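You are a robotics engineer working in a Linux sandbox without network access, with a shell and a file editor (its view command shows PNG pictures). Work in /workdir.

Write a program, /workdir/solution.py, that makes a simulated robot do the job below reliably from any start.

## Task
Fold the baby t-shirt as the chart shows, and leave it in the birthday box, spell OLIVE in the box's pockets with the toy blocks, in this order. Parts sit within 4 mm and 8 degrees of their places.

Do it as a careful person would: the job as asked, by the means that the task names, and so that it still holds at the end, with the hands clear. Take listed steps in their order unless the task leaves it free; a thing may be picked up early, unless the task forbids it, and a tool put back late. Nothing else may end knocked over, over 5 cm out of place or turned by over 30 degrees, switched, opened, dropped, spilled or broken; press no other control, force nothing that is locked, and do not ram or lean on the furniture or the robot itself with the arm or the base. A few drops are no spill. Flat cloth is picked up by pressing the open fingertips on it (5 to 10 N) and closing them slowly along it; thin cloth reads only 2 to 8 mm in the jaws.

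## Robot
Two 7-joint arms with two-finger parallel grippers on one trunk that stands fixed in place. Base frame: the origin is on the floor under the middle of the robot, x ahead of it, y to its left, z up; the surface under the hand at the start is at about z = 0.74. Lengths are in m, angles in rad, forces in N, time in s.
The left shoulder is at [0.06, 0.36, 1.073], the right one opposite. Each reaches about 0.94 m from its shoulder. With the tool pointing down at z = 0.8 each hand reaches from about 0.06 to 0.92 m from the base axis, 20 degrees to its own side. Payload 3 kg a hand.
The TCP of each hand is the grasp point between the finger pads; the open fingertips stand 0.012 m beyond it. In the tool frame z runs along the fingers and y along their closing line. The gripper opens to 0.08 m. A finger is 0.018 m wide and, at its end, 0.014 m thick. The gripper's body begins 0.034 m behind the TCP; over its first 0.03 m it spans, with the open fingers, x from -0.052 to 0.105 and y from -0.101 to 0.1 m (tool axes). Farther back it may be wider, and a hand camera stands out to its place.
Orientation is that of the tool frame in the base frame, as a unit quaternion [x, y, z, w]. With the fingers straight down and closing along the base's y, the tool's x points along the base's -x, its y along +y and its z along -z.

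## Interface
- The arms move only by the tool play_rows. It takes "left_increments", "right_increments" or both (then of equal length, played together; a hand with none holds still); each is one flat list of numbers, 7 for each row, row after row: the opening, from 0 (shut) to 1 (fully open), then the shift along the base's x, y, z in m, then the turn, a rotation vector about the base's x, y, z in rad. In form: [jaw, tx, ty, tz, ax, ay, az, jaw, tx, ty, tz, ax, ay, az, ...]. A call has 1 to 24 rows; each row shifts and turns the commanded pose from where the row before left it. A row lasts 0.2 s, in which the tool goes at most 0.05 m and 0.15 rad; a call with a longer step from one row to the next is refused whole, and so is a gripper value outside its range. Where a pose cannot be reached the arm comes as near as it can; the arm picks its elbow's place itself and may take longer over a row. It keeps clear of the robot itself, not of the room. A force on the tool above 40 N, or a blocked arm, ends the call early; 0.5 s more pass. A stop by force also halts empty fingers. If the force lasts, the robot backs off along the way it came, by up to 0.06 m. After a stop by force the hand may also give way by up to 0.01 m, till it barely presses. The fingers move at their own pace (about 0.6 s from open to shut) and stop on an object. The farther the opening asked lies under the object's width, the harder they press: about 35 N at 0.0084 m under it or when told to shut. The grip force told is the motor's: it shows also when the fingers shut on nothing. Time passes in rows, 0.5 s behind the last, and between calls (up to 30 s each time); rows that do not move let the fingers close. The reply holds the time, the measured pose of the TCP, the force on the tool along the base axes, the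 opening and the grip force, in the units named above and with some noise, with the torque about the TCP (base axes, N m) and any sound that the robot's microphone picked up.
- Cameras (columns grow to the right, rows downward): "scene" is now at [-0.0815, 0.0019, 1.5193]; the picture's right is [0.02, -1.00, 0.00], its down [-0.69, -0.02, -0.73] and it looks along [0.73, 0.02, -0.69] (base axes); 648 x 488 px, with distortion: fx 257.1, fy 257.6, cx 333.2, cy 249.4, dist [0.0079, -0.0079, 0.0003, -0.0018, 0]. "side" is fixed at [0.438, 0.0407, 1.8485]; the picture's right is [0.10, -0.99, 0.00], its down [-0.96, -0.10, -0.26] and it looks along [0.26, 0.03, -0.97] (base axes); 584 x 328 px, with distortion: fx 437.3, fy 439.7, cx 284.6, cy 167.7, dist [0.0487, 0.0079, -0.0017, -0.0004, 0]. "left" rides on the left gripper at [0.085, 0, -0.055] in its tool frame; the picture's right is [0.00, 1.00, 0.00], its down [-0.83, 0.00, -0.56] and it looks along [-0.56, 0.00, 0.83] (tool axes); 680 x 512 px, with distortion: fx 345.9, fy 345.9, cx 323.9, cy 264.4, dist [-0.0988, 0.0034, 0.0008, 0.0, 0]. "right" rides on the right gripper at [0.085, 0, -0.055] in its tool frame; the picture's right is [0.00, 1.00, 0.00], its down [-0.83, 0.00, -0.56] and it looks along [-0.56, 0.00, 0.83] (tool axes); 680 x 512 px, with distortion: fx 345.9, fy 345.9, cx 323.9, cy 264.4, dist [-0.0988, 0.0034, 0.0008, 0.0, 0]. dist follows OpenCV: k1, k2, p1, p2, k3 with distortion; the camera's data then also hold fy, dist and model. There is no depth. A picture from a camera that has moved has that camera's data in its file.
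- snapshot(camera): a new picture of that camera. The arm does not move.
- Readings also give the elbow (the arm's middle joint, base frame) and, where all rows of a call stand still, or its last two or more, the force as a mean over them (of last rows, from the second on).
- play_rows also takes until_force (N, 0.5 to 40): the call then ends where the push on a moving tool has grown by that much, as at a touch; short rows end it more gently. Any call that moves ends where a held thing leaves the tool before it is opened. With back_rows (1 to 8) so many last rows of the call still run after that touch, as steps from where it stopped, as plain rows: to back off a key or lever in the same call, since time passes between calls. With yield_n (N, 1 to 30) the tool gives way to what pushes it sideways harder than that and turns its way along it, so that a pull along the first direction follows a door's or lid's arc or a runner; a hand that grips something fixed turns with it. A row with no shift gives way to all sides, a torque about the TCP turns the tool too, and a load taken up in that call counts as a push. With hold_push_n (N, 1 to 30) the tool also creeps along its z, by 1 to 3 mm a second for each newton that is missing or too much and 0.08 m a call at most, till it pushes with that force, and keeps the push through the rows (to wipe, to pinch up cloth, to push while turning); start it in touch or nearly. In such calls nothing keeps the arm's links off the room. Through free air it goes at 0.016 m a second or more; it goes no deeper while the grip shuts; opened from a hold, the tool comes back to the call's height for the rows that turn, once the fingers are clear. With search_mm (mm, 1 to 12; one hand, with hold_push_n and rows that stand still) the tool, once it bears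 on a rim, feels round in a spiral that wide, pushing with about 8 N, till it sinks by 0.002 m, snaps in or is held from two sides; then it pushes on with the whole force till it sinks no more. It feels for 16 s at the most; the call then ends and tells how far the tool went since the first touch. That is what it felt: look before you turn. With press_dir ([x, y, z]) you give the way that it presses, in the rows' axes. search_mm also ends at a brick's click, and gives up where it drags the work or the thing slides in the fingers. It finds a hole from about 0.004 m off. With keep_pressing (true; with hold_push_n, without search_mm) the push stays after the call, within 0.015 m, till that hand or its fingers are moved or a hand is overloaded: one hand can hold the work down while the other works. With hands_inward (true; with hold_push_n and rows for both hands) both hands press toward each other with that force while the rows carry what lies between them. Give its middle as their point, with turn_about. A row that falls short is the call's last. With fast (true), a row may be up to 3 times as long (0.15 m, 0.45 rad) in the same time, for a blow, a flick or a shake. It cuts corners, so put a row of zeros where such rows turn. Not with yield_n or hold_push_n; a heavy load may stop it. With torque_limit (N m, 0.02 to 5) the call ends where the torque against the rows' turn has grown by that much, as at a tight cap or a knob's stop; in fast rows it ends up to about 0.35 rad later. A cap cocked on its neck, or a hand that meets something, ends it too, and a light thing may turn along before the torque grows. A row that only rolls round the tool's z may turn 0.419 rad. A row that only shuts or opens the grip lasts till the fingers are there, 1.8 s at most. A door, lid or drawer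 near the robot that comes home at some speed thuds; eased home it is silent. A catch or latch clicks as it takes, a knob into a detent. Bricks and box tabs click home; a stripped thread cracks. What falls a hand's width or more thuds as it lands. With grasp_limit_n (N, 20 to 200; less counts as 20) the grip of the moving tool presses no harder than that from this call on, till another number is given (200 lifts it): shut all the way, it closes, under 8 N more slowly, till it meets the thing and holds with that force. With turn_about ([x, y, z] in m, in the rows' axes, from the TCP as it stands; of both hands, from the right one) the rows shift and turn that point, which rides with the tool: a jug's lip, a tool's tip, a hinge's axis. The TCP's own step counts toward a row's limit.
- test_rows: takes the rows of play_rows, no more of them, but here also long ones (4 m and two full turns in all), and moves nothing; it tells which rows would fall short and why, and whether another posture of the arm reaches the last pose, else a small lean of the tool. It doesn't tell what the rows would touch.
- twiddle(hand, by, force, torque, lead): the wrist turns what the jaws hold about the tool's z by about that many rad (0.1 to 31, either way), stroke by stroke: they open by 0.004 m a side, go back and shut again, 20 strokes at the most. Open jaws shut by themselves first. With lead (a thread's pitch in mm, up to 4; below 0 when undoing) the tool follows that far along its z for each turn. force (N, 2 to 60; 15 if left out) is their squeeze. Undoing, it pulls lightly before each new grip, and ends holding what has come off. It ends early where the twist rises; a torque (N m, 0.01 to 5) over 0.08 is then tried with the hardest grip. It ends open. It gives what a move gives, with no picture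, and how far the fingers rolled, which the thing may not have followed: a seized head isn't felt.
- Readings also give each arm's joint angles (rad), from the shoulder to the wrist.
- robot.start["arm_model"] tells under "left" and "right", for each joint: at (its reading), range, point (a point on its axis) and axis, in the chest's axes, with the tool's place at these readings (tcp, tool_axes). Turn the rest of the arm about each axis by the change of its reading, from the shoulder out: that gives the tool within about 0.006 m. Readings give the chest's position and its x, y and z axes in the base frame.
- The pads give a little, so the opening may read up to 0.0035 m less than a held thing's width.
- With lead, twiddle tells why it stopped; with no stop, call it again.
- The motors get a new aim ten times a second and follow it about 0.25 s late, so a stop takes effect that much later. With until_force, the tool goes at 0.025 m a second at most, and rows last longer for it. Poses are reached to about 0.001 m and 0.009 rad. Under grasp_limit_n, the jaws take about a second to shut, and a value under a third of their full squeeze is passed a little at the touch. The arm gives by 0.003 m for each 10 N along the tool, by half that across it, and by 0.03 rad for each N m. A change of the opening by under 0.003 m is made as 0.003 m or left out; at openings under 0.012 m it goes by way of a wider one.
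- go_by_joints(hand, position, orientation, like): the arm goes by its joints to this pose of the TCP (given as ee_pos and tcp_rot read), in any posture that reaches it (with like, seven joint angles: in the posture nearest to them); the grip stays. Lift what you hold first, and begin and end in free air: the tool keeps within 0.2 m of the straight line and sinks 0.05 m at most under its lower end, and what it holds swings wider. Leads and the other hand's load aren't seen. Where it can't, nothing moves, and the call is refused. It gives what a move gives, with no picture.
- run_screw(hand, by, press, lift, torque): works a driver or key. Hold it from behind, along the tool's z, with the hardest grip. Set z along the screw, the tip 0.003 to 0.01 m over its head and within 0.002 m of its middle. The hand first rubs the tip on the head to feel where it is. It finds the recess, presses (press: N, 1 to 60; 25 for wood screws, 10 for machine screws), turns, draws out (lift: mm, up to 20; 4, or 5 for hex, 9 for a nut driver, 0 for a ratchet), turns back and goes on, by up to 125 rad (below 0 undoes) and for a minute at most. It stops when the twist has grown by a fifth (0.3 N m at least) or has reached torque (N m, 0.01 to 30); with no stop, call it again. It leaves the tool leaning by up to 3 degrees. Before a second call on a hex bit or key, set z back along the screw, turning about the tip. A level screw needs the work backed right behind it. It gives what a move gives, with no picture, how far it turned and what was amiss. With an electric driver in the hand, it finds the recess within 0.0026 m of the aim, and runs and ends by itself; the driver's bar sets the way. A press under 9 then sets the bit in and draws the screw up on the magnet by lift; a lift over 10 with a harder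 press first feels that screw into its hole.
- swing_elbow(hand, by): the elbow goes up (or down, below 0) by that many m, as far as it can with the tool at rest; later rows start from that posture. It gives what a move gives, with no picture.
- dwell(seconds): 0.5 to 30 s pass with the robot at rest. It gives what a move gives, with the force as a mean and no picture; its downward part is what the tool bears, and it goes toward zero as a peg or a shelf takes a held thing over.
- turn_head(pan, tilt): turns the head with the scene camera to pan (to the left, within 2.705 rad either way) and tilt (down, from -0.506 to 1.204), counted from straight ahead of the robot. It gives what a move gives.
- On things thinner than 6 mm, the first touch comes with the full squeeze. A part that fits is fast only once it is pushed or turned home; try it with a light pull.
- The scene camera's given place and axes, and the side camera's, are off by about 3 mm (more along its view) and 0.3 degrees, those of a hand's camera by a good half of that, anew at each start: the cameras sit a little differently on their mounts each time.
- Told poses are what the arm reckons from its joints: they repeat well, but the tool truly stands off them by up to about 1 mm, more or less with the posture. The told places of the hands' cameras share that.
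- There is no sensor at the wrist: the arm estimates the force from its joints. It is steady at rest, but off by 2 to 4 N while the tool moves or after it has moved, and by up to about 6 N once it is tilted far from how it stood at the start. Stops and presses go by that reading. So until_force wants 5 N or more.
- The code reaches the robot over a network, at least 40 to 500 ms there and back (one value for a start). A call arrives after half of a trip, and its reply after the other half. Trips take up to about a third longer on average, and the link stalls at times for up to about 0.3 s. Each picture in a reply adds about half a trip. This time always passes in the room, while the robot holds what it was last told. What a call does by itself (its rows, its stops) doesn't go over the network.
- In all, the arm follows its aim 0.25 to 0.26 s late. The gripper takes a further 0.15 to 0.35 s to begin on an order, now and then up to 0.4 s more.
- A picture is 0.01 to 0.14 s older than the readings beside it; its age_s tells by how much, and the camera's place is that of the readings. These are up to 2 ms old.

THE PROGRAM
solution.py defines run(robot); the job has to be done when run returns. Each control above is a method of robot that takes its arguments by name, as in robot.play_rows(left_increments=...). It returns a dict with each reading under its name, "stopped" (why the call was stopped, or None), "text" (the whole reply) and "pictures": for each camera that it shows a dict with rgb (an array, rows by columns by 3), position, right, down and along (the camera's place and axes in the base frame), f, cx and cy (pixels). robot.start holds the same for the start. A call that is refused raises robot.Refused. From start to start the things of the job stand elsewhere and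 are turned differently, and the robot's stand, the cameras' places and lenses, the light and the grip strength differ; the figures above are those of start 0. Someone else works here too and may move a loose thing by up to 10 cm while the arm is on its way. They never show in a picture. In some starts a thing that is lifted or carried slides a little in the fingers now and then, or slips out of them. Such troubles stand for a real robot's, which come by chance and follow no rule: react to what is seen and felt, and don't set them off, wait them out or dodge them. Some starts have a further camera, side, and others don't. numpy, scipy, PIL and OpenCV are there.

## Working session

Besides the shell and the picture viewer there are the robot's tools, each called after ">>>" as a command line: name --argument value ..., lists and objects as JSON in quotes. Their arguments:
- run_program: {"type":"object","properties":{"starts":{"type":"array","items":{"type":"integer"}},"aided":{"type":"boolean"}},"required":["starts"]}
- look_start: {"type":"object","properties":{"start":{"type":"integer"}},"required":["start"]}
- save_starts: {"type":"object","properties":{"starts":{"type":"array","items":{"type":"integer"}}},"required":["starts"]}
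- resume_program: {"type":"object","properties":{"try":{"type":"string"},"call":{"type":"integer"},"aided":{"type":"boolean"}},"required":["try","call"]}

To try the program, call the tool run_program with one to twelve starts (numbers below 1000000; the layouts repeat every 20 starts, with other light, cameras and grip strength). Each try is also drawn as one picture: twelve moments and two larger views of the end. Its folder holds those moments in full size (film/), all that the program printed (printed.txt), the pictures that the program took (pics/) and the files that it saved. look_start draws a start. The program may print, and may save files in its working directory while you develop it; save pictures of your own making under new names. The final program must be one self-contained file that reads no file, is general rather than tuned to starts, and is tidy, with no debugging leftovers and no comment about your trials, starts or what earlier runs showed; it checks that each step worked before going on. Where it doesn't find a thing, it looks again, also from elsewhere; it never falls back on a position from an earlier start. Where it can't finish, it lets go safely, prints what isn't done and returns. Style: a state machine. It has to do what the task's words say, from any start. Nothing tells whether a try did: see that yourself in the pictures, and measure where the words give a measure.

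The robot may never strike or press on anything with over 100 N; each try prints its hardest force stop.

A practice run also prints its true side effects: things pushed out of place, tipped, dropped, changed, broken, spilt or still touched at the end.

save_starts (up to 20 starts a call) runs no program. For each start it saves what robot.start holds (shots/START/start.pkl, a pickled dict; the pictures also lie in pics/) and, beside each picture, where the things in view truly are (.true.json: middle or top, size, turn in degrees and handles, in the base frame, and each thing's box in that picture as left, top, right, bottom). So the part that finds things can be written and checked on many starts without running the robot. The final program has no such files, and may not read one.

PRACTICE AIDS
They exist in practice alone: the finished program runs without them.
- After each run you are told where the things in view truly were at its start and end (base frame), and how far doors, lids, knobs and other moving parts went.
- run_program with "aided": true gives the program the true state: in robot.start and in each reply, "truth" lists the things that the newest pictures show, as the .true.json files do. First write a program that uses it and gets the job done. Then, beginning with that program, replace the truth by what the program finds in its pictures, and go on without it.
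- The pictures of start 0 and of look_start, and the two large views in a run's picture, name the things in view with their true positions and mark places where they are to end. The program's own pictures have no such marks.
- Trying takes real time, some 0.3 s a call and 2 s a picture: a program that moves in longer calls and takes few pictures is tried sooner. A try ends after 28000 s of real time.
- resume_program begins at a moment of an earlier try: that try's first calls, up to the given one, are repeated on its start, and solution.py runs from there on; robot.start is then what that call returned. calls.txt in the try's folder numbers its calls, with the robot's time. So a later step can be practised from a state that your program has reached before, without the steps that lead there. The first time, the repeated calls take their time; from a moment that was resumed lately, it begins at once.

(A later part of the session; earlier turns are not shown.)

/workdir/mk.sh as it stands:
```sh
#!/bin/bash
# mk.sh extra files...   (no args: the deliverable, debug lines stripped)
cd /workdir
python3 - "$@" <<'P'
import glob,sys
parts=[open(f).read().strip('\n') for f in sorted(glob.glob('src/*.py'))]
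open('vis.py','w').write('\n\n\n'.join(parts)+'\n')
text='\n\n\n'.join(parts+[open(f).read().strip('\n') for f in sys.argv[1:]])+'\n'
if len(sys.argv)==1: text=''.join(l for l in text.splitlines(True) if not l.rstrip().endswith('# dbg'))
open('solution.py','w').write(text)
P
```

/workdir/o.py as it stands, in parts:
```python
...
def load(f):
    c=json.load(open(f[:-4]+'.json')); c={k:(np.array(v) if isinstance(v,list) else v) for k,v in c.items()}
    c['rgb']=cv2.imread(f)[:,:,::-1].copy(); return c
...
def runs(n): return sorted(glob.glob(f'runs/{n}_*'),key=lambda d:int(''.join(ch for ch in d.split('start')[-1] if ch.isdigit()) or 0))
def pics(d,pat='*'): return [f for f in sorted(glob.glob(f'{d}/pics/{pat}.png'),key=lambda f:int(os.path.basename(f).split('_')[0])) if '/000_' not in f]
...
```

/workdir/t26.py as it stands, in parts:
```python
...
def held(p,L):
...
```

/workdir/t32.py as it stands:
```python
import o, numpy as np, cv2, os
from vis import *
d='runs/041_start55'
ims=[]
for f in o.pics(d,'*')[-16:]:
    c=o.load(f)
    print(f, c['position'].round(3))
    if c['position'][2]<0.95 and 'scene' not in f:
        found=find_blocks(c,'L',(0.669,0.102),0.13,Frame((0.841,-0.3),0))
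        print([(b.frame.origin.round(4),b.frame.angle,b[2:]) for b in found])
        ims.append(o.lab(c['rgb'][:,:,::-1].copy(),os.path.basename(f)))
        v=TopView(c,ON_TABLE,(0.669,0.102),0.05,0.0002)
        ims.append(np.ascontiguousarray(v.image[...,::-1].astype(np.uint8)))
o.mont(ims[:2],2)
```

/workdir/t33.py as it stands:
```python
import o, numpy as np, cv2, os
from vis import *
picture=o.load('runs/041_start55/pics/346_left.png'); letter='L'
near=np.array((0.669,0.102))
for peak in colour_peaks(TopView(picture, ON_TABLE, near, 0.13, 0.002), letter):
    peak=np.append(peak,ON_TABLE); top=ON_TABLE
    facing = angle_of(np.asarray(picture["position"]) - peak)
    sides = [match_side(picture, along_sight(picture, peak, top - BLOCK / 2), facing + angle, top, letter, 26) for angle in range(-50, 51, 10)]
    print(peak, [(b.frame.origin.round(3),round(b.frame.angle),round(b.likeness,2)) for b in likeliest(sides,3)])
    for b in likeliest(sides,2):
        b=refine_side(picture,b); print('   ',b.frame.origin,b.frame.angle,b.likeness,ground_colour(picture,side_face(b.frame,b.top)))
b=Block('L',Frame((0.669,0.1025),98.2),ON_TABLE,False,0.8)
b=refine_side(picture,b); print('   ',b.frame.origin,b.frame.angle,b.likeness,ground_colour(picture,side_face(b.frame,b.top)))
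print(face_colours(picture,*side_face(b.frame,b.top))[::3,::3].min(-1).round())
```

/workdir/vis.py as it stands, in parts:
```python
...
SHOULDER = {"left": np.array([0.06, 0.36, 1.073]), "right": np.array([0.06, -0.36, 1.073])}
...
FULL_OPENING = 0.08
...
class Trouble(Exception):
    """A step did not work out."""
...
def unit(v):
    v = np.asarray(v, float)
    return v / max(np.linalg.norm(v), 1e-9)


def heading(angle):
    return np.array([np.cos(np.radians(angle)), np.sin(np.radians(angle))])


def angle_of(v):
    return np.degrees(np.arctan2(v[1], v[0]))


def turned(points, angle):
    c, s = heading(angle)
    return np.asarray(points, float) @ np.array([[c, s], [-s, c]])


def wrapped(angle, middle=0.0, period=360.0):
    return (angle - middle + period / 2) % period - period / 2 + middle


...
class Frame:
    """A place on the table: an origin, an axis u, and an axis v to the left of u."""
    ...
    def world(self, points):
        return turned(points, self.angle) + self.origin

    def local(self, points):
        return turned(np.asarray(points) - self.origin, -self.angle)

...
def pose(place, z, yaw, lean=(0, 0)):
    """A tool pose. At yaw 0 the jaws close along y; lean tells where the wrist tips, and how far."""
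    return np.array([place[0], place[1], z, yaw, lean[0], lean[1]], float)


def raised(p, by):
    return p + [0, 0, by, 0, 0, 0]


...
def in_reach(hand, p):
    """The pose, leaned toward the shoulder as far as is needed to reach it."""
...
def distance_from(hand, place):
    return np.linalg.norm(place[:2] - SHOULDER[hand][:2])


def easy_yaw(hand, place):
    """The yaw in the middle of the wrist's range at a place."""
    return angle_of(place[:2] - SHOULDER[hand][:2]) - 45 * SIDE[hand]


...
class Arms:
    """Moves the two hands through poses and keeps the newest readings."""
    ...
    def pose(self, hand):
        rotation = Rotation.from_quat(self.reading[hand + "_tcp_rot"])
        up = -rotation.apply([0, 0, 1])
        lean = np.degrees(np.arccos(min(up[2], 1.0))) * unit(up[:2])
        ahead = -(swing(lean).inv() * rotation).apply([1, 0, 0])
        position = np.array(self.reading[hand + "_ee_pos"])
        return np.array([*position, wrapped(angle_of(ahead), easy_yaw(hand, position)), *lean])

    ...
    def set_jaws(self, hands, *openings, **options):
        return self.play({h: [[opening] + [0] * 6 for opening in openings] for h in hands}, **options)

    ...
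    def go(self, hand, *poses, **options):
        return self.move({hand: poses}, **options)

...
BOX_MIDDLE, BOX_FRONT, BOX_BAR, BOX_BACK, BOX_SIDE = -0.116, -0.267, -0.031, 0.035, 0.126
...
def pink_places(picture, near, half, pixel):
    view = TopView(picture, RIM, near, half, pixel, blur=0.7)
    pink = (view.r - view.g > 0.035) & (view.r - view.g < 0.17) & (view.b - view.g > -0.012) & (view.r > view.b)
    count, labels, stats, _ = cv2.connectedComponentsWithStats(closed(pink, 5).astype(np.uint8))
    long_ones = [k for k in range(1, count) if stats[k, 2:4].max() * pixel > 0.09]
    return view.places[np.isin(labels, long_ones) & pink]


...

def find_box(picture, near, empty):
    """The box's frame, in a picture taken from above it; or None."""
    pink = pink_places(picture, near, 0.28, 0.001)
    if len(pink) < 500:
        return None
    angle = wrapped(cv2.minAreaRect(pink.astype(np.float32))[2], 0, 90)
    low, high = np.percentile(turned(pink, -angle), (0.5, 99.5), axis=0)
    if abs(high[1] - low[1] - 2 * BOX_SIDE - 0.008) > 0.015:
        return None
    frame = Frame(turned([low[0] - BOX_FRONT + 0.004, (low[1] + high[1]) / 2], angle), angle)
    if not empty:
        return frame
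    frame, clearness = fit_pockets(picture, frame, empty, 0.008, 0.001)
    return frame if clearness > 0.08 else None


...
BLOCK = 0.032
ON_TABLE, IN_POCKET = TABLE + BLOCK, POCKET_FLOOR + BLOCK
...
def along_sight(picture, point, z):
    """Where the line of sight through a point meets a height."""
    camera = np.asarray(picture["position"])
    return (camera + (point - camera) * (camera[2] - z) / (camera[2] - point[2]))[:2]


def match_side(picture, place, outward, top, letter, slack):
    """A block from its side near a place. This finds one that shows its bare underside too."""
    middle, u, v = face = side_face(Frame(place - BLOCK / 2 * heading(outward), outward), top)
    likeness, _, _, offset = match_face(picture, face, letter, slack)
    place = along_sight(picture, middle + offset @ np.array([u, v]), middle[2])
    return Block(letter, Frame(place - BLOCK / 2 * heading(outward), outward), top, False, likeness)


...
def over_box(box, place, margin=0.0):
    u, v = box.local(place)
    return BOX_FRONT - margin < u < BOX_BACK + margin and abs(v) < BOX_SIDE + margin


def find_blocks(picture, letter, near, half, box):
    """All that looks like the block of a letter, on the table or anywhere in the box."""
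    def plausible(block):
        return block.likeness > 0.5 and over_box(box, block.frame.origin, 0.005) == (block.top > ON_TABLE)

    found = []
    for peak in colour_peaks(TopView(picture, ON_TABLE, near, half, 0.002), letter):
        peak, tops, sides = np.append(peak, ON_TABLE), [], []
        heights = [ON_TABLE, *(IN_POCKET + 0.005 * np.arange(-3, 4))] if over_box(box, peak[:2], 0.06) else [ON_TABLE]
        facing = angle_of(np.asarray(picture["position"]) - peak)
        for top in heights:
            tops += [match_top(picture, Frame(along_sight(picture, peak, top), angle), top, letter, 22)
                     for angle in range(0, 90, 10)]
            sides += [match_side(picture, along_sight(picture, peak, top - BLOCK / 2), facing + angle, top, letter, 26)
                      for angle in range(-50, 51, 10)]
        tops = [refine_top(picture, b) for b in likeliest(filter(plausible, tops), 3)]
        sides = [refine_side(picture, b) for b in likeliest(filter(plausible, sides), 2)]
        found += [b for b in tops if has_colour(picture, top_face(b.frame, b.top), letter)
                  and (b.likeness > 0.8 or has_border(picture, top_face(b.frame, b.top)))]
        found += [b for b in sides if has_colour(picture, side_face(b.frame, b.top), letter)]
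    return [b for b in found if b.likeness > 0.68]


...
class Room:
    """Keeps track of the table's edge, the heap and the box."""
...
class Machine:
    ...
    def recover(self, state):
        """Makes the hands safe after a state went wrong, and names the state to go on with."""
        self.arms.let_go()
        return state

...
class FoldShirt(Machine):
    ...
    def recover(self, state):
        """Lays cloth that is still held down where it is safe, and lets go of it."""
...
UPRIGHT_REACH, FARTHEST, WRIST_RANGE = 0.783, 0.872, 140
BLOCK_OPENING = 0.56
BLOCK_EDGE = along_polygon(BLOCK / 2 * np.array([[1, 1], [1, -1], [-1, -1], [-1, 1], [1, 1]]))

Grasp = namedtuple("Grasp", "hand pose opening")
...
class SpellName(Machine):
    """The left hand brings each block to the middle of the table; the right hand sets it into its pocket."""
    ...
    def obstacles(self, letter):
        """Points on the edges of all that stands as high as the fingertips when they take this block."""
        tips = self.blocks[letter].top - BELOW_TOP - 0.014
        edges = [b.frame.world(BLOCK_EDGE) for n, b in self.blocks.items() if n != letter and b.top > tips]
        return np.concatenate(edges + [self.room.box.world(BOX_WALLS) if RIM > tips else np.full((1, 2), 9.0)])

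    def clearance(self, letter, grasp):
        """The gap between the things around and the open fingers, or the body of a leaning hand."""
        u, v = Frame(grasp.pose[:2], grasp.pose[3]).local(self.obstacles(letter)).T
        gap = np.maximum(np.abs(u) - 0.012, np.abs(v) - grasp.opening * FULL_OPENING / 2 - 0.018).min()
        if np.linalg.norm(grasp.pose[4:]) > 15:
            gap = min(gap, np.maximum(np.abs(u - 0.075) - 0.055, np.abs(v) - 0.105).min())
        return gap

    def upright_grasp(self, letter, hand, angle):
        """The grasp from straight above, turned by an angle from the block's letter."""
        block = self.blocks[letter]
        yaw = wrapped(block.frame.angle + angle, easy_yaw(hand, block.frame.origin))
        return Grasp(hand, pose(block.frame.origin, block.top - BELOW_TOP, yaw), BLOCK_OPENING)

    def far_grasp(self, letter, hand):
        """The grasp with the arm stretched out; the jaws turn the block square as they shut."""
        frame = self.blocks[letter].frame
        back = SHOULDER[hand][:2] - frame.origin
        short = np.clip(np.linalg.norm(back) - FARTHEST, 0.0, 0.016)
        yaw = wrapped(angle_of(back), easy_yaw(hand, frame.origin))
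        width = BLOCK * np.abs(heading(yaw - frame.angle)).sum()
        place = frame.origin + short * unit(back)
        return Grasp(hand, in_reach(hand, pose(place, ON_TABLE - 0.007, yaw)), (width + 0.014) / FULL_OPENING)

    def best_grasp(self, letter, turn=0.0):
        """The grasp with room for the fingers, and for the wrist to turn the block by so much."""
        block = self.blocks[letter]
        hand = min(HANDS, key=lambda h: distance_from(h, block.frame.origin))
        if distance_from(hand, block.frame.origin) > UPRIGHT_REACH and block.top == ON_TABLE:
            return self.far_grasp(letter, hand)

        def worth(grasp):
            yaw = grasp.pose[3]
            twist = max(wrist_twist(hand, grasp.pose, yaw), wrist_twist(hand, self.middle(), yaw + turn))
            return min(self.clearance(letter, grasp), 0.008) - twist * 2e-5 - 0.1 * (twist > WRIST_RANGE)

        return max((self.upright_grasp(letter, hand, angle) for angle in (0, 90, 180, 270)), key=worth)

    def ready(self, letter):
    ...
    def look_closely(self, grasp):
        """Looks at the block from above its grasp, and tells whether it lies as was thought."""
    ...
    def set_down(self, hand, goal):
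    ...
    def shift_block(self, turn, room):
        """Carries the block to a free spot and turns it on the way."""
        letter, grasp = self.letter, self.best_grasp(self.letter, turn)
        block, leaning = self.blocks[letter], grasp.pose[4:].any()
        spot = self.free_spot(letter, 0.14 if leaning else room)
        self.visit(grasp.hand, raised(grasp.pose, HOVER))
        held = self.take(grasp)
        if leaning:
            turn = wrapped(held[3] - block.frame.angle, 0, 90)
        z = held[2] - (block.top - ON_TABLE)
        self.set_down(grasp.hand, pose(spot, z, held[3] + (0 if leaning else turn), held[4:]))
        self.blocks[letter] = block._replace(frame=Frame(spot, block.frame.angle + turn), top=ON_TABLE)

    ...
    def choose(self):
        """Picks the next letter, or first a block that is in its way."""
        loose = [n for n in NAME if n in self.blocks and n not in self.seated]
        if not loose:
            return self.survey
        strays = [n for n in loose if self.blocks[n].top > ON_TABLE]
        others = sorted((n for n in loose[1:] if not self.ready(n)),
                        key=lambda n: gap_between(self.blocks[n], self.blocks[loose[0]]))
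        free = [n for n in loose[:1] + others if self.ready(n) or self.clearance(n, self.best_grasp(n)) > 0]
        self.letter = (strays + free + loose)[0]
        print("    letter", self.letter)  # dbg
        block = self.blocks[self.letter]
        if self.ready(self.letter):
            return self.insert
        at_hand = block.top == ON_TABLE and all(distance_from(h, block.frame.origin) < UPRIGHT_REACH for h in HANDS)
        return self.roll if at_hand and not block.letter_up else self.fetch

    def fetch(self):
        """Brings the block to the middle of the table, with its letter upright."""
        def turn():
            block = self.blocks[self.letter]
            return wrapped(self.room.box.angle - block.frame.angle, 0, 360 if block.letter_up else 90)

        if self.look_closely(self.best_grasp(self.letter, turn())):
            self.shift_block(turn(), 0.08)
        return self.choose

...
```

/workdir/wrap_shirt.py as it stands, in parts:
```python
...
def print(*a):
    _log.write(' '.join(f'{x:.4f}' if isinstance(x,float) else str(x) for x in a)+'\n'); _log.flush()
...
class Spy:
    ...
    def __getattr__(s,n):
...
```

```bash
cd /workdir; cp -r src src_041; python3 - <<'E'
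import re
def sub(f,a,b):
    s=open(f).read(); assert s.count(a)==1,(f,a,s.count(a)); open(f,'w').write(s.replace(a,b))
sub('src/c_box_vision.py','''def find_box(picture, near, empty):
    """The box's frame, in a picture taken from above it; or None."""
    pink = pink_places(picture, near, 0.28, 0.001)
    if len(pink) < 500:
        return None
    angle = wrapped(cv2.minAreaRect(pink.astype(np.float32))[2], 0, 90)
    low, high = np.percentile(turned(pink, -angle), (0.5, 99.5), axis=0)
    if abs(high[1] - low[1] - 2 * BOX_SIDE - 0.008) > 0.015:
        return None
    frame = Frame(turned([low[0] - BOX_FRONT + 0.004, (low[1] + high[1]) / 2], angle), angle)
''','''def find_box(picture, near, empty):
    """The box's frame, in a picture taken from above it; or None. Only long, straight strips of pink are walls."""
    pink = pink_places(picture, near, 0.28, 0.001)
    lines = np.arange(-400, 400) * 0.001

    def counts(angle):
        places = Frame(near, angle).local(pink).T
        return np.array([np.histogram(x, len(lines), (lines[0] - 0.0005, lines[-1] + 0.0005))[0] for x in places])

    angle = max(np.arange(-40, 40, 0.5), key=lambda a: np.sum(counts(a) ** 2))
    fronts, sides = (lines[count > 70] for count in counts(angle))
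    if not (fronts.size and sides.size) or abs(np.ptp(sides) - 2 * BOX_SIDE - 0.008) > 0.015:
        return None
    frame = Frame(Frame(near, angle).world([fronts[0] - BOX_FRONT + 0.004, (sides[0] + sides[-1]) / 2]), angle)
''')
sub('src/cc_block_vision.py','''            sides += [match_side(picture, along_sight(picture, peak, top - BLOCK / 2), facing + angle, top, letter, 26)
                      for angle in range(-50, 51, 10)]
''','''            on_side = along_sight(picture, peak, top - BLOCK / 2)
            below_top = along_sight(picture, peak, top) + BLOCK / 2 * heading(facing)
            sides += [match_side(picture, place, facing + angle, top, letter, 26)
                      for place in (on_side, below_top) for angle in range(-50, 51, 10)]
''')
f='src/f_blocks.py'
sub(f,'''    def far_grasp(self, letter, hand):
        """The grasp with the arm stretched out; the jaws turn the block square as they shut."""
        frame = self.blocks[letter].frame
        back = SHOULDER[hand][:2] - frame.origin
        short = np.clip(np.linalg.norm(back) - FARTHEST, 0.0, 0.016)
        yaw = wrapped(angle_of(back), easy_yaw(hand, frame.origin))
        width = BLOCK * np.abs(heading(yaw - frame.angle)).sum()
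        place = frame.origin + short * unit(back)
        return Grasp(hand, in_reach(hand, pose(place, ON_TABLE - 0.007, yaw)), (width + 0.014) / FULL_OPENING)
''','''    def skew_grasp(self, letter, hand, yaw):
        """A grasp at any yaw, leaning as far as the reach needs; the jaws turn the block square as they shut."""
        _, frame, top, _, _ = self.blocks[letter]
        back = SHOULDER[hand][:2] - frame.origin
        short = np.clip(np.linalg.norm(back) - FARTHEST, 0.0, 0.016)
        yaw = wrapped(yaw, easy_yaw(hand, frame.origin))
        width = BLOCK * np.abs(heading(yaw - frame.angle)).sum()
        place = frame.origin + short * unit(back)
        return Grasp(hand, in_reach(hand, pose(place, top - 0.007, yaw)), (width + 0.014) / FULL_OPENING)
''')
sub(f,'''            return self.far_grasp(letter, hand)
''','''            return self.skew_grasp(letter, hand, angle_of(SHOULDER[hand][:2] - block.frame.origin))
''')
sub(f,'''        return max((self.upright_grasp(letter, hand, angle) for angle in (0, 90, 180, 270)), key=worth)
''','''        grasps = [self.upright_grasp(letter, hand, angle) for angle in QUARTERS]
        if self.by_box(letter) and max(map(worth, grasps)) < 0:
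            grasps += [self.skew_grasp(letter, hand, self.room.box.angle + angle) for angle in QUARTERS]
        return max(grasps, key=worth)

    def by_box(self, letter):
        return over_box(self.room.box, self.blocks[letter].frame.origin, 0.07)

    def hemmed_in(self, letter):
        """Whether the box leaves the hand no room at this block."""
        return self.by_box(letter) and self.clearance(letter, self.best_grasp(letter)) < 0

    def way_out(self, letter, hand):
        """Where to draw a block that is hemmed in: out of a corner of the box, or away from it and nearer."""
        box, place = self.room.box, self.blocks[letter].frame.origin
        if over_box(box, place):
            return place - 0.035 * np.sign(box.local(place)[1]) * box.v
        edges = cKDTree(self.obstacles(letter))

        def worth(goal):
            gaps = np.minimum(edges.query(np.linspace(place, goal, 20))[0], 0.06)
            return gaps[-1] - 10 * (gaps[0] - gaps.min()) - 0.5 * distance_from(hand, goal)

        return max((place + 0.11 * heading(box.angle + angle) for angle in range(0, 360, 15)), key=worth)
''')
sub(f,'''BLOCK_OPENING = 0.56
''','''BLOCK_OPENING, QUARTERS = 0.56, (0, 90, 180, 270)
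''')
sub(f,'''        if leaning:
            turn = wrapped(held[3] - block.frame.angle, 0, 90)
        z = held[2] - (block.top - ON_TABLE)
        self.set_down(grasp.hand, pose(spot, z, held[3] + (0 if leaning else turn), held[4:]))
''','''        squared = wrapped(held[3] - block.frame.angle, 0, 90)
        if leaning:
            turn = squared
        z = held[2] - (block.top - ON_TABLE)
        self.set_down(grasp.hand, pose(spot, z, held[3] + turn - squared, held[4:]))
''')
sub(f,'''        strays = [n for n in loose if self.blocks[n].top > ON_TABLE]
''','''        strays = [n for n in loose if self.blocks[n].top > ON_TABLE or self.hemmed_in(n)]
''')
sub(f,'''            return self.insert
        at_hand''','''            return self.insert
        if self.hemmed_in(self.letter):
            return self.drag
        at_hand''')
sub(f,'''    def fetch(self):
''','''    def drag(self):
        """Draws the block into the open, with the shut fingertips on its top."""
        hand, grasp, _ = self.best_grasp(self.letter)
        if not self.look_closely(self.best_grasp(self.letter)):
            return self.choose
        block = self.blocks[self.letter]
        way = self.way_out(self.letter, hand) - block.frame.origin
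        touch = in_reach(hand, pose(block.frame.origin - 0.004 * unit(way), block.top + 0.012, grasp[3]))
        self.arms.set_jaws([hand], 0.0)
        self.arms.go(hand, raised(touch, 0.015))
        if not self.arms.go(hand, raised(touch, -0.008), until_force=5):
            raise Trouble("the fingertips did not meet the block")
        self.arms.go(hand, self.arms.pose(hand) + [*way, 0, 0, 0, 0], step=0.008, hold_push_n=6, press_dir=[0, 0, -1])
        print("    dragged", touch, self.arms.pose(hand), self.arms.reading[hand + "_force"])  # dbg
        return self.survey

    def fetch(self):
''')
E
cat expres.py; cat expflip.py | head -30; ./mk.sh; cp solution_040.py solution.py
cat > t34.py <<'E'
import o, numpy as np, glob, os, importlib.util, time
import vis
sp=importlib.util.spec_from_file_location('old','solution_040.py'); old=importlib.util.module_from_spec(sp); sp.loader.exec_module(old)
n=0; worst=0
for d in o.runs('041')+o.runs('040')+o.runs('039'):
    by=-0.5 if d.endswith(('109','89','69','49','29')) else -0.3
    out=[]
    fs=[]
    for f in o.pics(d,'*right'):
        import json
        p=json.load(open(f[:-4]+'.json'))['position']
        if p[2]>1.05 and abs(p[1]-by)<0.03 and abs(p[0]-0.66)<0.05: fs.append(f)
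    for f in fs[:2]+fs[2:][-2:]:
        c=o.load(f); t=time.time()
        a=vis.find_box(c,np.array([0.725,by]),[]); dt=time.time()-t
        b=old.find_box(c,np.array([0.725,by]),[])
        out.append(' '.join('None' if x is None else '%.1f %.1f %.1f'%((x.origin[0]-0.841)*1000,(x.origin[1]-by)*1000,x.angle) for x in (a,b)))
    print(d[5:],' | '.join(out),round(dt,2))
E
python3 t34.py
```

```text
BOX0=((0.8375,-0.3006),0.0)
P=dict(inner=0.02,opening=0.43,force=8,still=1.0,steps=6,lam=0,both=True,half=HALF_GRIP,end_lean=15,splay=10,aside=0.0,sc=1.0)
P.update(PARAMS)
def metrics(t,frame,points):
    c=frame.local(np.array(t['own_corners'])[:,:2]); n=frame.local(t['neck'][:2]); W=widths_of(points)
    return np.array([n[1]-c[:2,1].mean(),n[0]-c[:2,0].mean(),np.ptp(points[:,0]),t['top_z']-0.74,np.ptp(points[:,1]),W[-1],n[1]-(points[:,1].max()+points[:,1].min())/2])*1e3
def shirt_truth(self): return [t for t in self.arms.robot.truth if 'shirt' in t['name']][0]
def lay(self,frame,points):
    self.before=metrics(shirt_truth(self),frame,points)
    self.room.box=box=Frame(*BOX0); both=P['both']; lam=P['lam']
    across=P['half']*np.array([-1,1])*both+P['aside']
    gap=P['opening']*FULL_OPENING
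    folds=np.array([end_at(points,v,-1) for v in across])+P['inner']-gap/2-0.012*np.sin(np.radians(lam)); fold=folds.mean()
    def at(place,u,z,lean=0.0):
        if not both: return {"right": pose(place.world([u,P['aside']]),z,wrapped(place.angle-90)+P.get('yaw',0),lean*place.u)}
        poses=side_by_side(place,np.stack([u+folds-folds.mean(),across],-1),z,P['splay'])
        return {h:p+[0,0,0,0,*(lean*place.u)] for h,p in poses.items()}
    G=at(frame,fold,0.766,-lam); self.come_down(G,P['opening'])
    n=P['steps']; d=frame.u*gap/2*P['still']/n
    self.arms.play({h:[[P['opening']]+[0]*6]+[[P['opening']*(1-k/n),*d,0,0,0,0] for k in range(1,n+1)]+[[0]*7] for h in G},hold_push_n=P['force']) if P['still'] else self.close_on_cloth(G,P['opening'],P['force'])
    self.bite=[(round(self.arms.width(h)*1e4),round(self.arms.pose(h)[2]*1e3-740),round(self.arms.grip(h))) for h in G]
    fold+=gap/2*P['still']; hang=points[:,0].max()-fold
    lift=[at(frame,fold+hang*0.8*(1-np.cos(t)),0.76+0.85*hang*np.sin(t),-lam*(1-t/1.2)) for t in (0.4,0.8,1.2)]
    over=Frame(frame.world([fold+hang*0.7,0]),frame.angle)
    self.arms.move(path_through(lift+[at(over,0,0.975)]),step=0.035*P['sc'])
    bed=Frame(box.world([BOX_FRONT+0.188,BOX_SIDE-0.095] if both else [BOX_FRONT+0.195,0]),box.angle+180)
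    carry=[at(over.toward(bed,part),0,0.975,25*part) for part in (0.25,0.5,0.75)]
    down=[at(bed,u,z,25+(P['end_lean']-25)*u/0.15) for u,z in P.get('way',((0,0.925),(0.02,0.89),(0.06,0.845),(0.105,0.8),(0.14,0.775),(0.15,0.768)))]
    self.havens,self.middle=down[-1],bed.world([0.07,0])
    self.arms.move(path_through(carry+[at(bed,0,0.96,25)]),step=0.03*P['sc'])
    self.arms.move(path_through(down),step=0.025*P['sc'],exact=False)
    self.release(down[0],opening=0.28)
def check(self):
    self.arms.rise(HANDS,0.84); self.arms.go("left",self.rest("left"))
    picture=self.room.look_at_box(); outline=shirt_outline(picture,self.middle,0.756)
    frame=fit_band(outline,self.room.box.angle,(0.02,0.04)); points=frame.local(outline)
    print("    final",frame.origin,frame.angle)
    p,n=self.before,metrics(shirt_truth(self),frame,points)
    builtins.print('RES',PARAMS,self.bite,'skew %+d (%+d->%+d) transfer %+d L %d->%d top %d->%d W %d->%d foldW %d->%d neck %+d->%+d'%(n[0]+p[0],p[0],n[0],n[1]-p[1],p[2],n[2],p[3],n[3],p[4],n[4],p[5],n[5],p[6],n[6]))
FoldShirt.lay_in_box=lay; FoldShirt.check=check
def run(robot):
    t0=time.time()
    try:
        arms=Arms(Spy(robot)); room=Room(arms); job=FoldShirt(arms,room)
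        job.lane=0.0; job.middle,job.axis=np.array([0.64,0.0]),180.0
        job.MOST_STEPS=3; job.MOST_TROUBLES=0
        job.run(job.turn_packet)
    except Exception: builtins.print(traceback.format_exc()[-400:])
    builtins.print('real',time.time()-t0)
P=dict(inset=0.012,opening=0.45,end_lean=15,step=0.035,peek=False,force=4,lean=25,one_call=False)
P.update(PARAMS)
def one_hand(self,frame,points):
    arms=self.arms; box=self.room.box
    fold=end_at(points,0,-1)+P['inset']; hang=points[:,0].max()-fold
    def at(place,u,z,lean=0.0): return pose(place.world([u,0]),z,place.angle-90,lean*place.u)
    self.come_down({'right':at(frame,fold,0.762)},P['opening'])
    arms.set_jaws(['right'],P['opening'],0.0,hold_push_n=P['force'])
    print('pinch',arms.pose('right'),arms.width('right'),arms.grip('right'))
    if P['peek']: arms.go('left',pose((0.52,0.12),0.95,-60,-42*heading(-60)),jaw=1.0,exact=False)
    lift=[at(frame,fold+hang*0.8*(1-np.cos(t)),0.76+0.85*hang*np.sin(t)) for t in (0.4,0.8,1.2)]
    over=Frame(frame.world([fold+hang*0.7,0]),frame.angle)
    bed=Frame(box.world([BOX_FRONT+0.195,0]),box.angle+180)
    L=P['lean']
    carry=[at(over.toward(bed,part),0,0.975,L*part) for part in (0.25,0.5,0.75)]+[at(bed,0,0.96,L)]
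    lay=[at(bed,u,z,L+(P['end_lean']-L)*u/0.15) for u,z in ((0,0.925),(0.02,0.89),(0.06,0.845),(0.105,0.8),(0.14,0.775),(0.15,0.768))]
    if P['one_call']: arms.go('right',*lift,at(over,0,0.975),*carry,*lay,step=P['step'],exact=False)
    else:
        arms.go('right',*lift,at(over,0,0.975),step=P['step'])
        if P['peek']: arms.picture('left')
        arms.go('right',*carry,step=P['step'])
        if P['peek']: arms.picture('left')
        arms.go('right',*lay[:3],step=0.025,exact=False)
        if P['peek']: arms.picture('left')
        arms.go('right',*lay[3:],step=0.025,exact=False)
    print('laid',arms.width('right'))
    self.release(['right'],opening=0.28)
    self.middle=bed.world([0.07,0])
def shift(self,frame,goal):
    stages=[frame.toward(goal,part) for part in np.linspace(0,1,9 if abs(goal.angle-frame.angle)>60 else 3)]
041_start32 -3.0 -3.0 0.0 -3.0 -3.0 0.0 | -3.0 -3.0 0.0 -3.0 -3.0 0.0 | -4.0 -3.0 0.0 None | -3.0 -3.0 0.0 None 0.06
041_start34 -3.0 -1.5 0.0 -3.0 -1.5 0.0 | -3.0 -1.0 0.0 -3.0 -1.5 0.0 | -3.0 -1.0 0.0 -3.0 -1.5 0.0 | -3.0 -1.0 0.0 -3.0 -1.0 0.0 0.06
041_start36 -1.0 1.0 0.0 -1.0 1.0 0.0 | -1.0 1.0 0.0 -1.0 1.0 0.0 | -1.0 1.5 0.0 None | -1.0 1.0 0.0 None 0.07
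041_start40 -3.0 -1.5 0.0 -3.0 -1.5 0.0 | -3.0 -1.5 0.0 -3.0 -1.5 0.0 0.07
041_start43 2.0 -2.5 0.0 2.0 -2.5 0.0 | 2.0 -3.0 0.0 2.0 -3.0 0.0 | 5.1 -0.8 2.0 5.1 -1.2 1.8 | 5.1 -0.8 2.0 4.9 -1.4 1.8 0.07
041_start45 -2.0 0.0 0.0 -2.0 -0.0 0.0 | -2.0 0.0 0.0 -2.0 -0.0 0.0 | 0.7 -9.6 -2.0 0.4 -7.2 -1.6 | 0.7 -9.6 -2.0 1.0 -7.5 -2.2 0.06
041_start46 -1.0 0.5 0.0 -1.0 -0.0 0.0 | -2.0 -0.5 0.0 -2.0 -0.5 0.0 | -3.0 0.0 0.0 None | -2.0 0.5 0.0 None 0.06
041_start51 -2.0 1.0 0.0 -2.0 1.0 0.0 | -2.0 0.5 0.0 -2.0 0.5 0.0 | -2.0 0.0 0.0 None | -2.0 0.5 0.0 None 0.07
041_start52 -3.0 -2.5 -0.5 -3.6 -3.1 -0.8 | -3.0 -1.5 -0.5 -2.7 -1.4 -0.4 | -3.0 -2.0 -0.5 None | -3.0 -2.0 -0.5 None 0.06
041_start53 0.0 -1.0 0.0 0.0 -1.0 0.0 | 0.0 -0.5 0.0 0.0 -0.5 0.0 | 0.0 -0.5 0.0 None | -1.0 -1.0 0.0 None 0.06
041_start55 -5.0 -1.0 0.0 -5.3 -1.8 -0.3 | -5.0 -1.0 0.0 -5.0 -1.0 0.0 | -5.0 -1.5 0.0 -5.0 -1.5 0.0 | -5.0 -1.5 0.0 -5.0 -1.5 0.0 0.07
041_start109 -1.0 -3.0 -0.5 -1.3 -2.3 -0.3 | -1.0 -2.5 -0.5 -1.1 -2.3 -0.4 | 1.0 -1.0 -0.5 0.6 -1.6 -0.7 | 1.0 -1.0 -0.5 0.5 -1.5 -0.7 0.06
040_start41 -3.0 2.0 0.0 -3.0 2.0 0.0 | -3.0 2.5 0.0 -3.4 1.4 -0.4 | -3.0 2.0 0.0 -3.0 2.0 0.0 | -3.0 2.0 0.0 -3.0 2.0 0.0 0.07
040_start42 0.0 -2.0 0.0 0.0 -2.6 0.0 | 0.0 -1.0 0.0 0.0 -0.5 0.0 | -1.0 -2.0 0.0 -1.0 -2.0 0.0 | -1.0 -2.0 0.0 -1.0 -2.0 0.0 0.07
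040_start43 1.0 -2.0 0.0 1.0 -2.0 0.0 | 2.0 -2.5 0.0 2.0 -2.5 0.0 | 2.0 -2.0 0.0 2.0 -2.0 0.0 | 2.0 -2.5 0.0 2.0 -2.5 0.0 0.06
040_start45 -2.0 0.0 0.0 -2.5 -1.2 -0.4 | -2.0 0.0 0.0 -2.0 -0.0 0.0 | -2.0 0.0 0.0 -2.0 -0.0 0.0 | -2.0 0.0 0.0 -2.0 -0.0 0.0 0.06
040_start46 -2.0 0.5 0.0 -2.2 -0.2 -0.2 | -2.0 0.0 0.0 -2.0 -0.0 0.0 | -2.0 0.5 0.0 -2.0 0.5 0.0 | -2.0 0.0 0.0 -2.0 -0.0 0.0 0.06
040_start47 4.0 -0.5 0.0 4.0 -0.5 0.0 | 4.0 0.0 0.0 4.0 -0.0 0.0 | 4.0 -1.0 0.0 3.0 -1.0 0.0 | 4.0 0.0 0.0 4.0 -0.0 0.0 0.07
040_start48 0.0 -1.0 0.0 0.0 -1.0 0.0 | 0.0 -1.0 0.0 -1.0 -1.0 0.0 | 0.0 -1.0 0.0 0.0 -1.0 0.0 | 0.0 -1.0 0.0 0.0 -1.0 0.0 0.06
040_start51 -2.0 1.0 0.0 -2.0 0.5 0.0 | -2.0 0.5 0.0 -2.0 0.5 0.0 | -2.0 0.5 0.0 -2.0 0.5 0.0 | -3.0 2.0 0.0 -3.0 2.0 0.0 0.06
040_start52 -3.0 -2.0 -0.5 -3.0 -1.0 0.0 | -3.0 -1.5 -0.5 -2.4 -1.0 -0.3 | -3.0 -2.0 -0.5 -2.8 -2.0 -0.5 | -2.0 -2.5 -0.5 -2.5 -2.1 -0.4 0.06
040_start53 0.0 -0.5 0.0 0.0 -0.5 0.0 | 0.0 -1.0 0.0 0.0 -1.0 0.0 | 0.0 -1.0 0.0 0.0 -1.0 0.0 | 0.0 -1.0 0.0 0.0 -1.0 0.0 0.06
040_start55 -5.0 -1.0 0.0 -5.3 -1.8 -0.3 | -5.0 -0.5 0.0 -5.0 -0.5 0.0 | -5.0 2.5 0.5 -5.3 3.0 0.8 | -3.0 2.5 0.0 -3.0 2.5 0.0 0.07
040_start109 -1.0 -3.0 -0.5 -1.1 -2.3 -0.3 | -2.0 -3.0 -0.5 -1.6 -2.4 -0.4 | -1.0 -3.0 -0.5 -1.4 -2.4 -0.4 | -1.0 -2.0 -0.5 -1.6 -2.4 -0.6 0.06
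039_start32 -3.0 -3.0 0.0 -3.0 -3.0 0.0 | -3.0 -3.0 0.0 -3.0 -3.0 0.0 | -3.0 -3.0 0.0 -3.0 -3.0 0.0 | -3.0 -3.0 0.0 -3.0 -3.0 0.0 0.07
039_start33 -1.0 2.0 0.0 -2.0 2.0 0.0 | -1.0 1.0 0.0 -1.0 1.0 0.0 | -1.0 2.0 0.0 -1.4 0.8 -0.3 | -2.0 2.0 0.0 -2.0 2.0 0.0 0.06
039_start34 -3.0 -1.0 0.0 -2.6 -0.5 0.2 | -3.0 -1.0 0.0 -2.8 -0.4 0.3 | -3.0 -1.0 0.0 -3.0 -1.0 0.0 | -3.0 -1.0 0.0 -2.9 -0.5 0.3 0.06
039_start35 -3.0 1.0 0.0 -3.0 1.0 0.0 | -3.0 1.5 0.0 -3.0 1.5 0.0 | -3.0 1.5 0.0 -3.0 1.5 0.0 | -3.0 1.5 0.0 -3.0 1.5 0.0 0.06
039_start36 0.0 1.0 0.0 -1.0 1.0 0.0 | -1.0 1.0 0.0 -1.0 0.5 0.0 | 0.0 1.0 0.0 0.0 1.0 0.0 | -1.0 1.0 0.0 -1.0 1.0 0.0 0.07
039_start37 -1.0 0.0 0.0 -1.0 -1.2 -0.4 | -1.0 0.5 0.0 -1.0 0.5 0.0 | -4.0 8.0 0.0 -4.5 6.9 -0.3 | -4.0 8.0 0.0 -4.0 7.5 0.0 0.06
039_start38 -3.0 -0.5 0.0 -2.8 0.1 0.2 | -3.0 -1.0 0.0 -2.6 -0.2 0.2 | 1.0 0.6 1.5 0.5 -0.1 1.2 | 2.1 0.6 2.0 2.2 0.8 2.1 0.06
039_start39 -3.0 -2.0 0.0 -3.0 -2.0 0.0 | -3.0 -2.0 0.0 -3.0 -2.0 0.0 | -3.0 -2.5 0.0 -3.0 -2.0 0.0 | -3.0 -2.0 0.0 -3.0 -2.0 0.0 0.06
039_start40 -2.0 -1.5 0.0 -3.0 -1.5 0.0 | -2.0 -1.5 0.0 -3.0 -1.5 0.0 | -3.0 -1.5 0.0 -3.0 -1.5 0.0 | -3.0 -1.5 0.0 -3.0 -1.5 0.0 0.07
039_start44 -2.0 0.0 0.0 -1.7 -1.1 -0.4 | -1.0 0.0 0.0 -1.0 -0.0 0.0 | -0.0 -2.0 -0.5 -0.2 -2.3 -0.6 | -0.0 -2.0 -0.5 -0.0 -2.0 -0.5 0.06
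039_start50 2.0 1.0 0.0 2.0 1.0 0.0 | 1.0 1.5 0.0 1.0 1.0 0.0 | 2.0 1.5 0.0 1.7 2.3 0.3 | 2.0 1.5 0.0 2.0 1.0 0.0 0.06
039_start89 -2.0 0.5 0.0 -1.9 -0.6 -0.4 | -2.0 1.0 0.0 -1.7 0.4 -0.3 | -2.0 0.5 0.0 -2.0 0.5 0.0 | -3.0 -0.5 -0.5 -3.5 0.4 -0.3 0.06
```

```bash
cd /workdir; cat > exprec.py <<'E'
_choose=SpellName.choose
def choose(self):
    if self.arms.reading['time_s']-self.t0>260: raise KeyboardInterrupt
    if not hasattr(self,'n0'): self.n0=len(self.seated)
    if len(self.seated)>self.n0: raise KeyboardInterrupt
    return _choose(self)
SpellName.choose=choose
class All(Spy):
    def snapshot(s,**k):
        r=Spy.__getattr__(s,'snapshot')(**k)
        if k['camera']=='right' and s.last['right_ee_pos'][2]>0.99:
            print('      all',[(t['name'][:3],t['centre'],t.get('tilt')) for t in r.get('truth',[]) if 'block' in t['name']])
        return r
def run(robot):
    t0=time.time()
    try:
        arms=Arms(All(robot)); room=Room.__new__(Room); room.arms=arms
        by=-0.5 if arms.pose('right')[1]<-0.36 else -0.3
        room.heap,room.edge,room.box,room.empty_pockets=np.array([0.68,by+0.34]),0.52,Frame((0.841,by),0),range(5)
        job=SpellName(arms,room); job.t0=arms.reading['time_s']; job.MOST_TROUBLES=3
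        if by<-0.4: job.seated={'O','L'}
        job.run(job.recover(None))
    except KeyboardInterrupt: print('CUT')
    except Exception: builtins.print(traceback.format_exc()[-600:])
    builtins.print('real',time.time()-t0)
    raise RuntimeError('practice wrapper, not a deliverable')
E
./mk.sh wrap_shirt.py exprec.py
for p in "45 30[0-9]\|31[0-2]" "109 46[5-9]\|47[0-4]" "53 34[5-9]\|35[0-4]"; do set -- $p; echo == $1; grep " \($2\)\.[0-9] s" runs/041_start$1/calls.txt; done; sed -n 155,162p runs/041_start55/calls.txt; python3 t33.py >/dev/null; python3 t32.py | grep -A1 "0.90[23]\]" | head -4
```

```text
== 45
150 300.0 s play_rows
151 300.1 s snapshot
152 301.7 s play_rows
153 303.2 s play_rows
154 304.9 s play_rows
155 306.1 s play_rows
156 308.8 s play_rows
157 310.1 s play_rows
158 310.9 s play_rows
== 109
241 465.7 s play_rows
242 466.6 s play_rows
243 470.2 s play_rows
244 472.1 s play_rows
245 472.9 s play_rows
== 53
167 346.2 s play_rows
168 347.6 s play_rows
169 348.7 s play_rows
170 350.7 s play_rows
171 352.2 s play_rows
172 353.2 s play_rows
155 349.5 s play_rows
156 351.1 s play_rows
157 353.0 s play_rows
158 354.5 s play_rows
159 355.9 s play_rows
160 356.9 s play_rows
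161 359.9 s play_rows
162 360.9 s play_rows
runs/041_start55/pics/346_left.png [0.657 0.187 0.903]
[(array([0.6674, 0.1027]), 97.08164332197629, (0.772, False, 0.7829607129096985)), (array([0.6667, 0.1025]), 98.08164332197629, (0.772, False, 0.7745954394340515))]
--
runs/041_start55/pics/360_left.png [0.656 0.186 0.902]
```

>>> resume_program --try "041_start45" --call 158 --aided true

```text
start 45: the program crashed; ended at 541 s after 108 calls; force stops 0; side effects: none; picture: runs/042_start45/film.png
truly, at the start (base frame, m): birthday box top [0.69, -0.3, 0.744], turned -90.0 degrees; baby t-shirt middle [0.769, 0.097, 0.761], its own corners (two of the hem, then the upper outer ends) [[0.739, 0.002, 0.742], [0.781, 0.033, 0.762], [0.884, 0.055, 0.743], [0.702, 0.171, 0.741]], the middle of its top edge [0.86, 0.099, 0.748], 27% lying open; red toy block middle [0.927, 0.3, 0.756], turned -120.0 degrees; orange toy block middle [0.6, 0.441, 0.756], turned -102.0 degrees; green toy block middle [0.824, 0.295, 0.756], turned -95.0 degrees; blue toy block middle [0.643, 0.323, 0.756], turned -51.0 degrees; purple toy block middle [0.757, 0.379, 0.756], turned -141.0 degrees; birthday box middle [0.725, -0.3, 0.757], turned -90.0 degrees
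truly, at the end (base frame, m): birthday box top [0.691, -0.299, 0.744], turned -90.0 degrees; baby t-shirt middle [0.685, -0.317, 0.756], its own corners (two of the hem, then the upper outer ends) [[0.67, -0.25, 0.758], [0.703, -0.225, 0.752], [0.64, -0.326, 0.757], [0.699, -0.312, 0.754]], the middle of its top edge [0.687, -0.22, 0.751], 27% lying open; red toy block middle [0.841, -0.201, 0.779], turned -91.0 degrees; orange toy block middle [0.6, 0.441, 0.756], turned -102.0 degrees; green toy block middle [0.66, -0.001, 0.756], turned -90.0 degrees; blue toy block middle [0.643, 0.323, 0.756], turned -51.0 degrees; purple toy block middle [0.757, 0.379, 0.756], turned -141.0 degrees; birthday box middle [0.726, -0.299, 0.757], turned -90.0 degrees; folding chart middle [1.039, 0.015, 0.873], turned -85.0 degrees; tissue pack middle [1.12, -0.41, 0.795], turned -87.0 degrees; tissue pack middle [1.12, -0.41, 0.773], turned -93.0 degrees; tissue pack middle [1.12, -0.41, 0.751], turned -87.0 degrees
real 469.0657980442047
Traceback (most recent call last):
  File "solution.py", line 1829, in run
    raise RuntimeError('practice wrapper, not a deliverable')
RuntimeError: practice wrapper, not a deliverable
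```

```bash
cd /workdir; grep -v "seat\|tbox\|truth\|saw [LIVE]" runs/042_start45/log.txt | cut -c1-190
```

```text
312 s: survey
      all [('red', [0.873, -0.154, 0.756], 90), ('ora', [0.6, 0.441, 0.756], 0), ('gre', [0.66, -0.001, 0.756], 0), ('blu', [0.643, 0.323, 0.756], 0), ('pur', [0.757, 0.379, 0.756], 0)]
    box (array([ 0.8386, -0.3015]), 0.0)
      all [('red', [0.873, -0.154, 0.756], 90), ('ora', [0.6, 0.441, 0.756], 0), ('gre', [0.66, -0.001, 0.756], 0), ('blu', [0.643, 0.323, 0.756], 0), ('pur', [0.757, 0.379, 0.756], 0)]
    saw O [ 0.8694 -0.1542] 89.8482 (0.772, False, 0.8831167221069336)
    saw O [ 0.8694 -0.1542] 89.8482 (0.772, False, 0.8831167221069336)
332 s: choose
    letter O
332 s: drag
      tb red [0.873, -0.154, 0.756] 0.0000 90
    saw O [ 0.8738 -0.1538] 0.9033 (0.772, False, 0.8252190947532654)
    dragged [  0.8772  -0.1558   0.784  194.2676 -16.4929  -4.1211] [  0.783   -0.1024   0.7859 194.1781 -16.9936  -4.0837] [0.6, -2.7, 5.5]
348 s: survey
      all [('red', [0.781, -0.102, 0.756], 90), ('ora', [0.6, 0.441, 0.756], 0), ('gre', [0.66, -0.001, 0.756], 0), ('blu', [0.643, 0.323, 0.756], 0), ('pur', [0.757, 0.379, 0.756], 0)]
    box (array([ 0.8387, -0.3014]), 0.25)
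    saw O [ 0.7791 -0.1036] 89.4966 (0.772, False, 0.9032090306282043)
    saw O [ 0.7791 -0.1036] 89.4966 (0.772, False, 0.9032090306282043)
      all [('red', [0.781, -0.102, 0.756], 90), ('ora', [0.6, 0.441, 0.756], 0), ('gre', [0.66, -0.001, 0.756], 0), ('blu', [0.643, 0.323, 0.756], 0), ('pur', [0.757, 0.379, 0.756], 0)]
    saw O [ 0.7791 -0.1036] 89.4966 (0.772, False, 0.9032090306282043)
    saw O [ 0.7791 -0.1036] 89.4966 (0.772, False, 0.9032090306282043)
372 s: choose
    letter O
372 s: fetch
      tb red [0.781, -0.102, 0.756] -1.0000 90
    saw O [ 0.781  -0.1038] 178.7055 (0.772, False, 0.9222044944763184)
    took [ 0.0655  0.4     0.1    -0.4882 -0.3216  0.1671] [88.2172 -0.3216  0.1671] 0.0314 42.1000
    STOP 34 stopped in row 1 (right hand): the held thing left the tool; the commanded pose is now the measured one
    stopped in row 1 (right hand): the held thing left the tool; the commanded pose is now the measured one
386 s: survey
      all [('red', [0.789, -0.147, 0.756], 90), ('ora', [0.6, 0.441, 0.756], 0), ('gre', [0.66, -0.001, 0.756], 0), ('blu', [0.643, 0.323, 0.756], 0), ('pur', [0.757, 0.379, 0.756], 0)]
    box (array([ 0.8387, -0.3012]), -0.25)
    saw O [ 0.7869 -0.1485] 83.8640 (0.772, False, 0.8887419104576111)
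    saw O [ 0.7869 -0.1485] 83.8640 (0.772, False, 0.8887419104576111)
      all [('red', [0.789, -0.147, 0.756], 90), ('ora', [0.6, 0.441, 0.756], 0), ('gre', [0.66, -0.001, 0.756], 0), ('blu', [0.643, 0.323, 0.756], 0), ('pur', [0.757, 0.379, 0.756], 0)]
    saw O [ 0.7869 -0.1485] 83.8640 (0.772, False, 0.8887419104576111)
    saw O [ 0.7869 -0.1485] 83.8640 (0.772, False, 0.8887419104576111)
406 s: choose
    letter O
406 s: fetch
      tb red [0.789, -0.147, 0.756] 84.0000 90
    saw O [ 0.7886 -0.1494] 83.2655 (0.772, False, 0.9348071813583374)
    took [-0.0177  0.3384 -0.2     0.0872  0.3997 -0.1044] [83.3527  0.3997 -0.1044] 0.0314 41.6000
    down [ 0.0002 -0.0006  0.0002 -0.2362 -0.0756  0.103 ]
425 s: choose
    letter O
425 s: roll
      tb red [0.66, 0.101, 0.756] 90.0000 90
    saw O [0.6604 0.1023] 179.1325 (0.772, False, 0.8849804401397705)
      tb red [0.66, 0.101, 0.756] 90.0000 90
      tb red [0.66, 0.101, 0.756] 90.0000 90
    took [ 0.6273  0.3804 -0.3     0.0653 -0.347  -0.4559] [-0.8021 -0.347  -0.4559] 0.0314 41.8000
    down [ 0.0006 -0.0005  0.0003 -0.2292  0.0025  0.1128]
      tb red [0.611, 0.151, 0.756] -90.0000 90
    saw O [0.6124 0.1517] -0.0390 (0.772, False, 0.8871631622314453)
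    took [ 0.4195  0.5246 -0.3    -0.0851 -0.1342 -0.3344] [-180.124   -45.1342   -0.3038] 0.0314 42.1000
    down [ 0.0001  0.0003 -0.0026  0.039   0.2375  0.0163]
486 s: survey
      all [('red', [0.616, 0.152, 0.756], 0), ('ora', [0.6, 0.441, 0.756], 0), ('gre', [0.66, -0.001, 0.756], 0), ('blu', [0.643, 0.323, 0.756], 0), ('pur', [0.757, 0.379, 0.756], 0)]
    box (array([ 0.8384, -0.3017]), -0.125)
    saw O [0.6151 0.1522] -89.7255 (0.772, True, 0.972136378288269)
498 s: choose
    letter O
498 s: insert
      tb red [0.616, 0.152, 0.756] -90.0000 0
    saw O [0.6137 0.1516] -88.9700 (0.772, True, 0.9391627311706543)
    took [-0.3235 -0.2608 -0.3    -0.1133  0.1137  0.1155] [0.9167 0.1137 0.1155] 0.0314 42.3000
      tb red [0.839, -0.183, 0.839] 0.0000 1
    slid 0.8833 0.0000
    pockets [ 0.8406 -0.2996] 0.0000 0.3064
    over [-0.1584 -0.0618  8.4     0.4862  0.2564  0.0459] [-1.4709 -0.2941]
    over [-0.2584 -0.3618  5.6     0.      0.2553  0.051 ]
    touch [ 0.3416 -0.0618  0.8     0.      0.1743  0.132 ]
    felt [ 0.7416 -0.0618 -8.9    -1.1345 -0.1513  0.1481] time_s: 537.2
left_ee_pos: [0.4989, 0.4189, 0.9802]
left_tcp_rot: [-0.004, 1.0, 0.0, 0.002]
left_force: [1.2, -2.7, 0.4]
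left_mean force: [0.56, -2.64, 0.54]
left_wrist_torque: [0.09, 0.14, 0.13]
left_width: 0.08
left_grip_force: 0.0
left_joint angles: [-0.489, -0.194, 0.356, 2.534, 0.094, 0.789, -0
      tb red [0.841, -0.201, 0.779] -1.0000 0
540 s: choose
CUT
```

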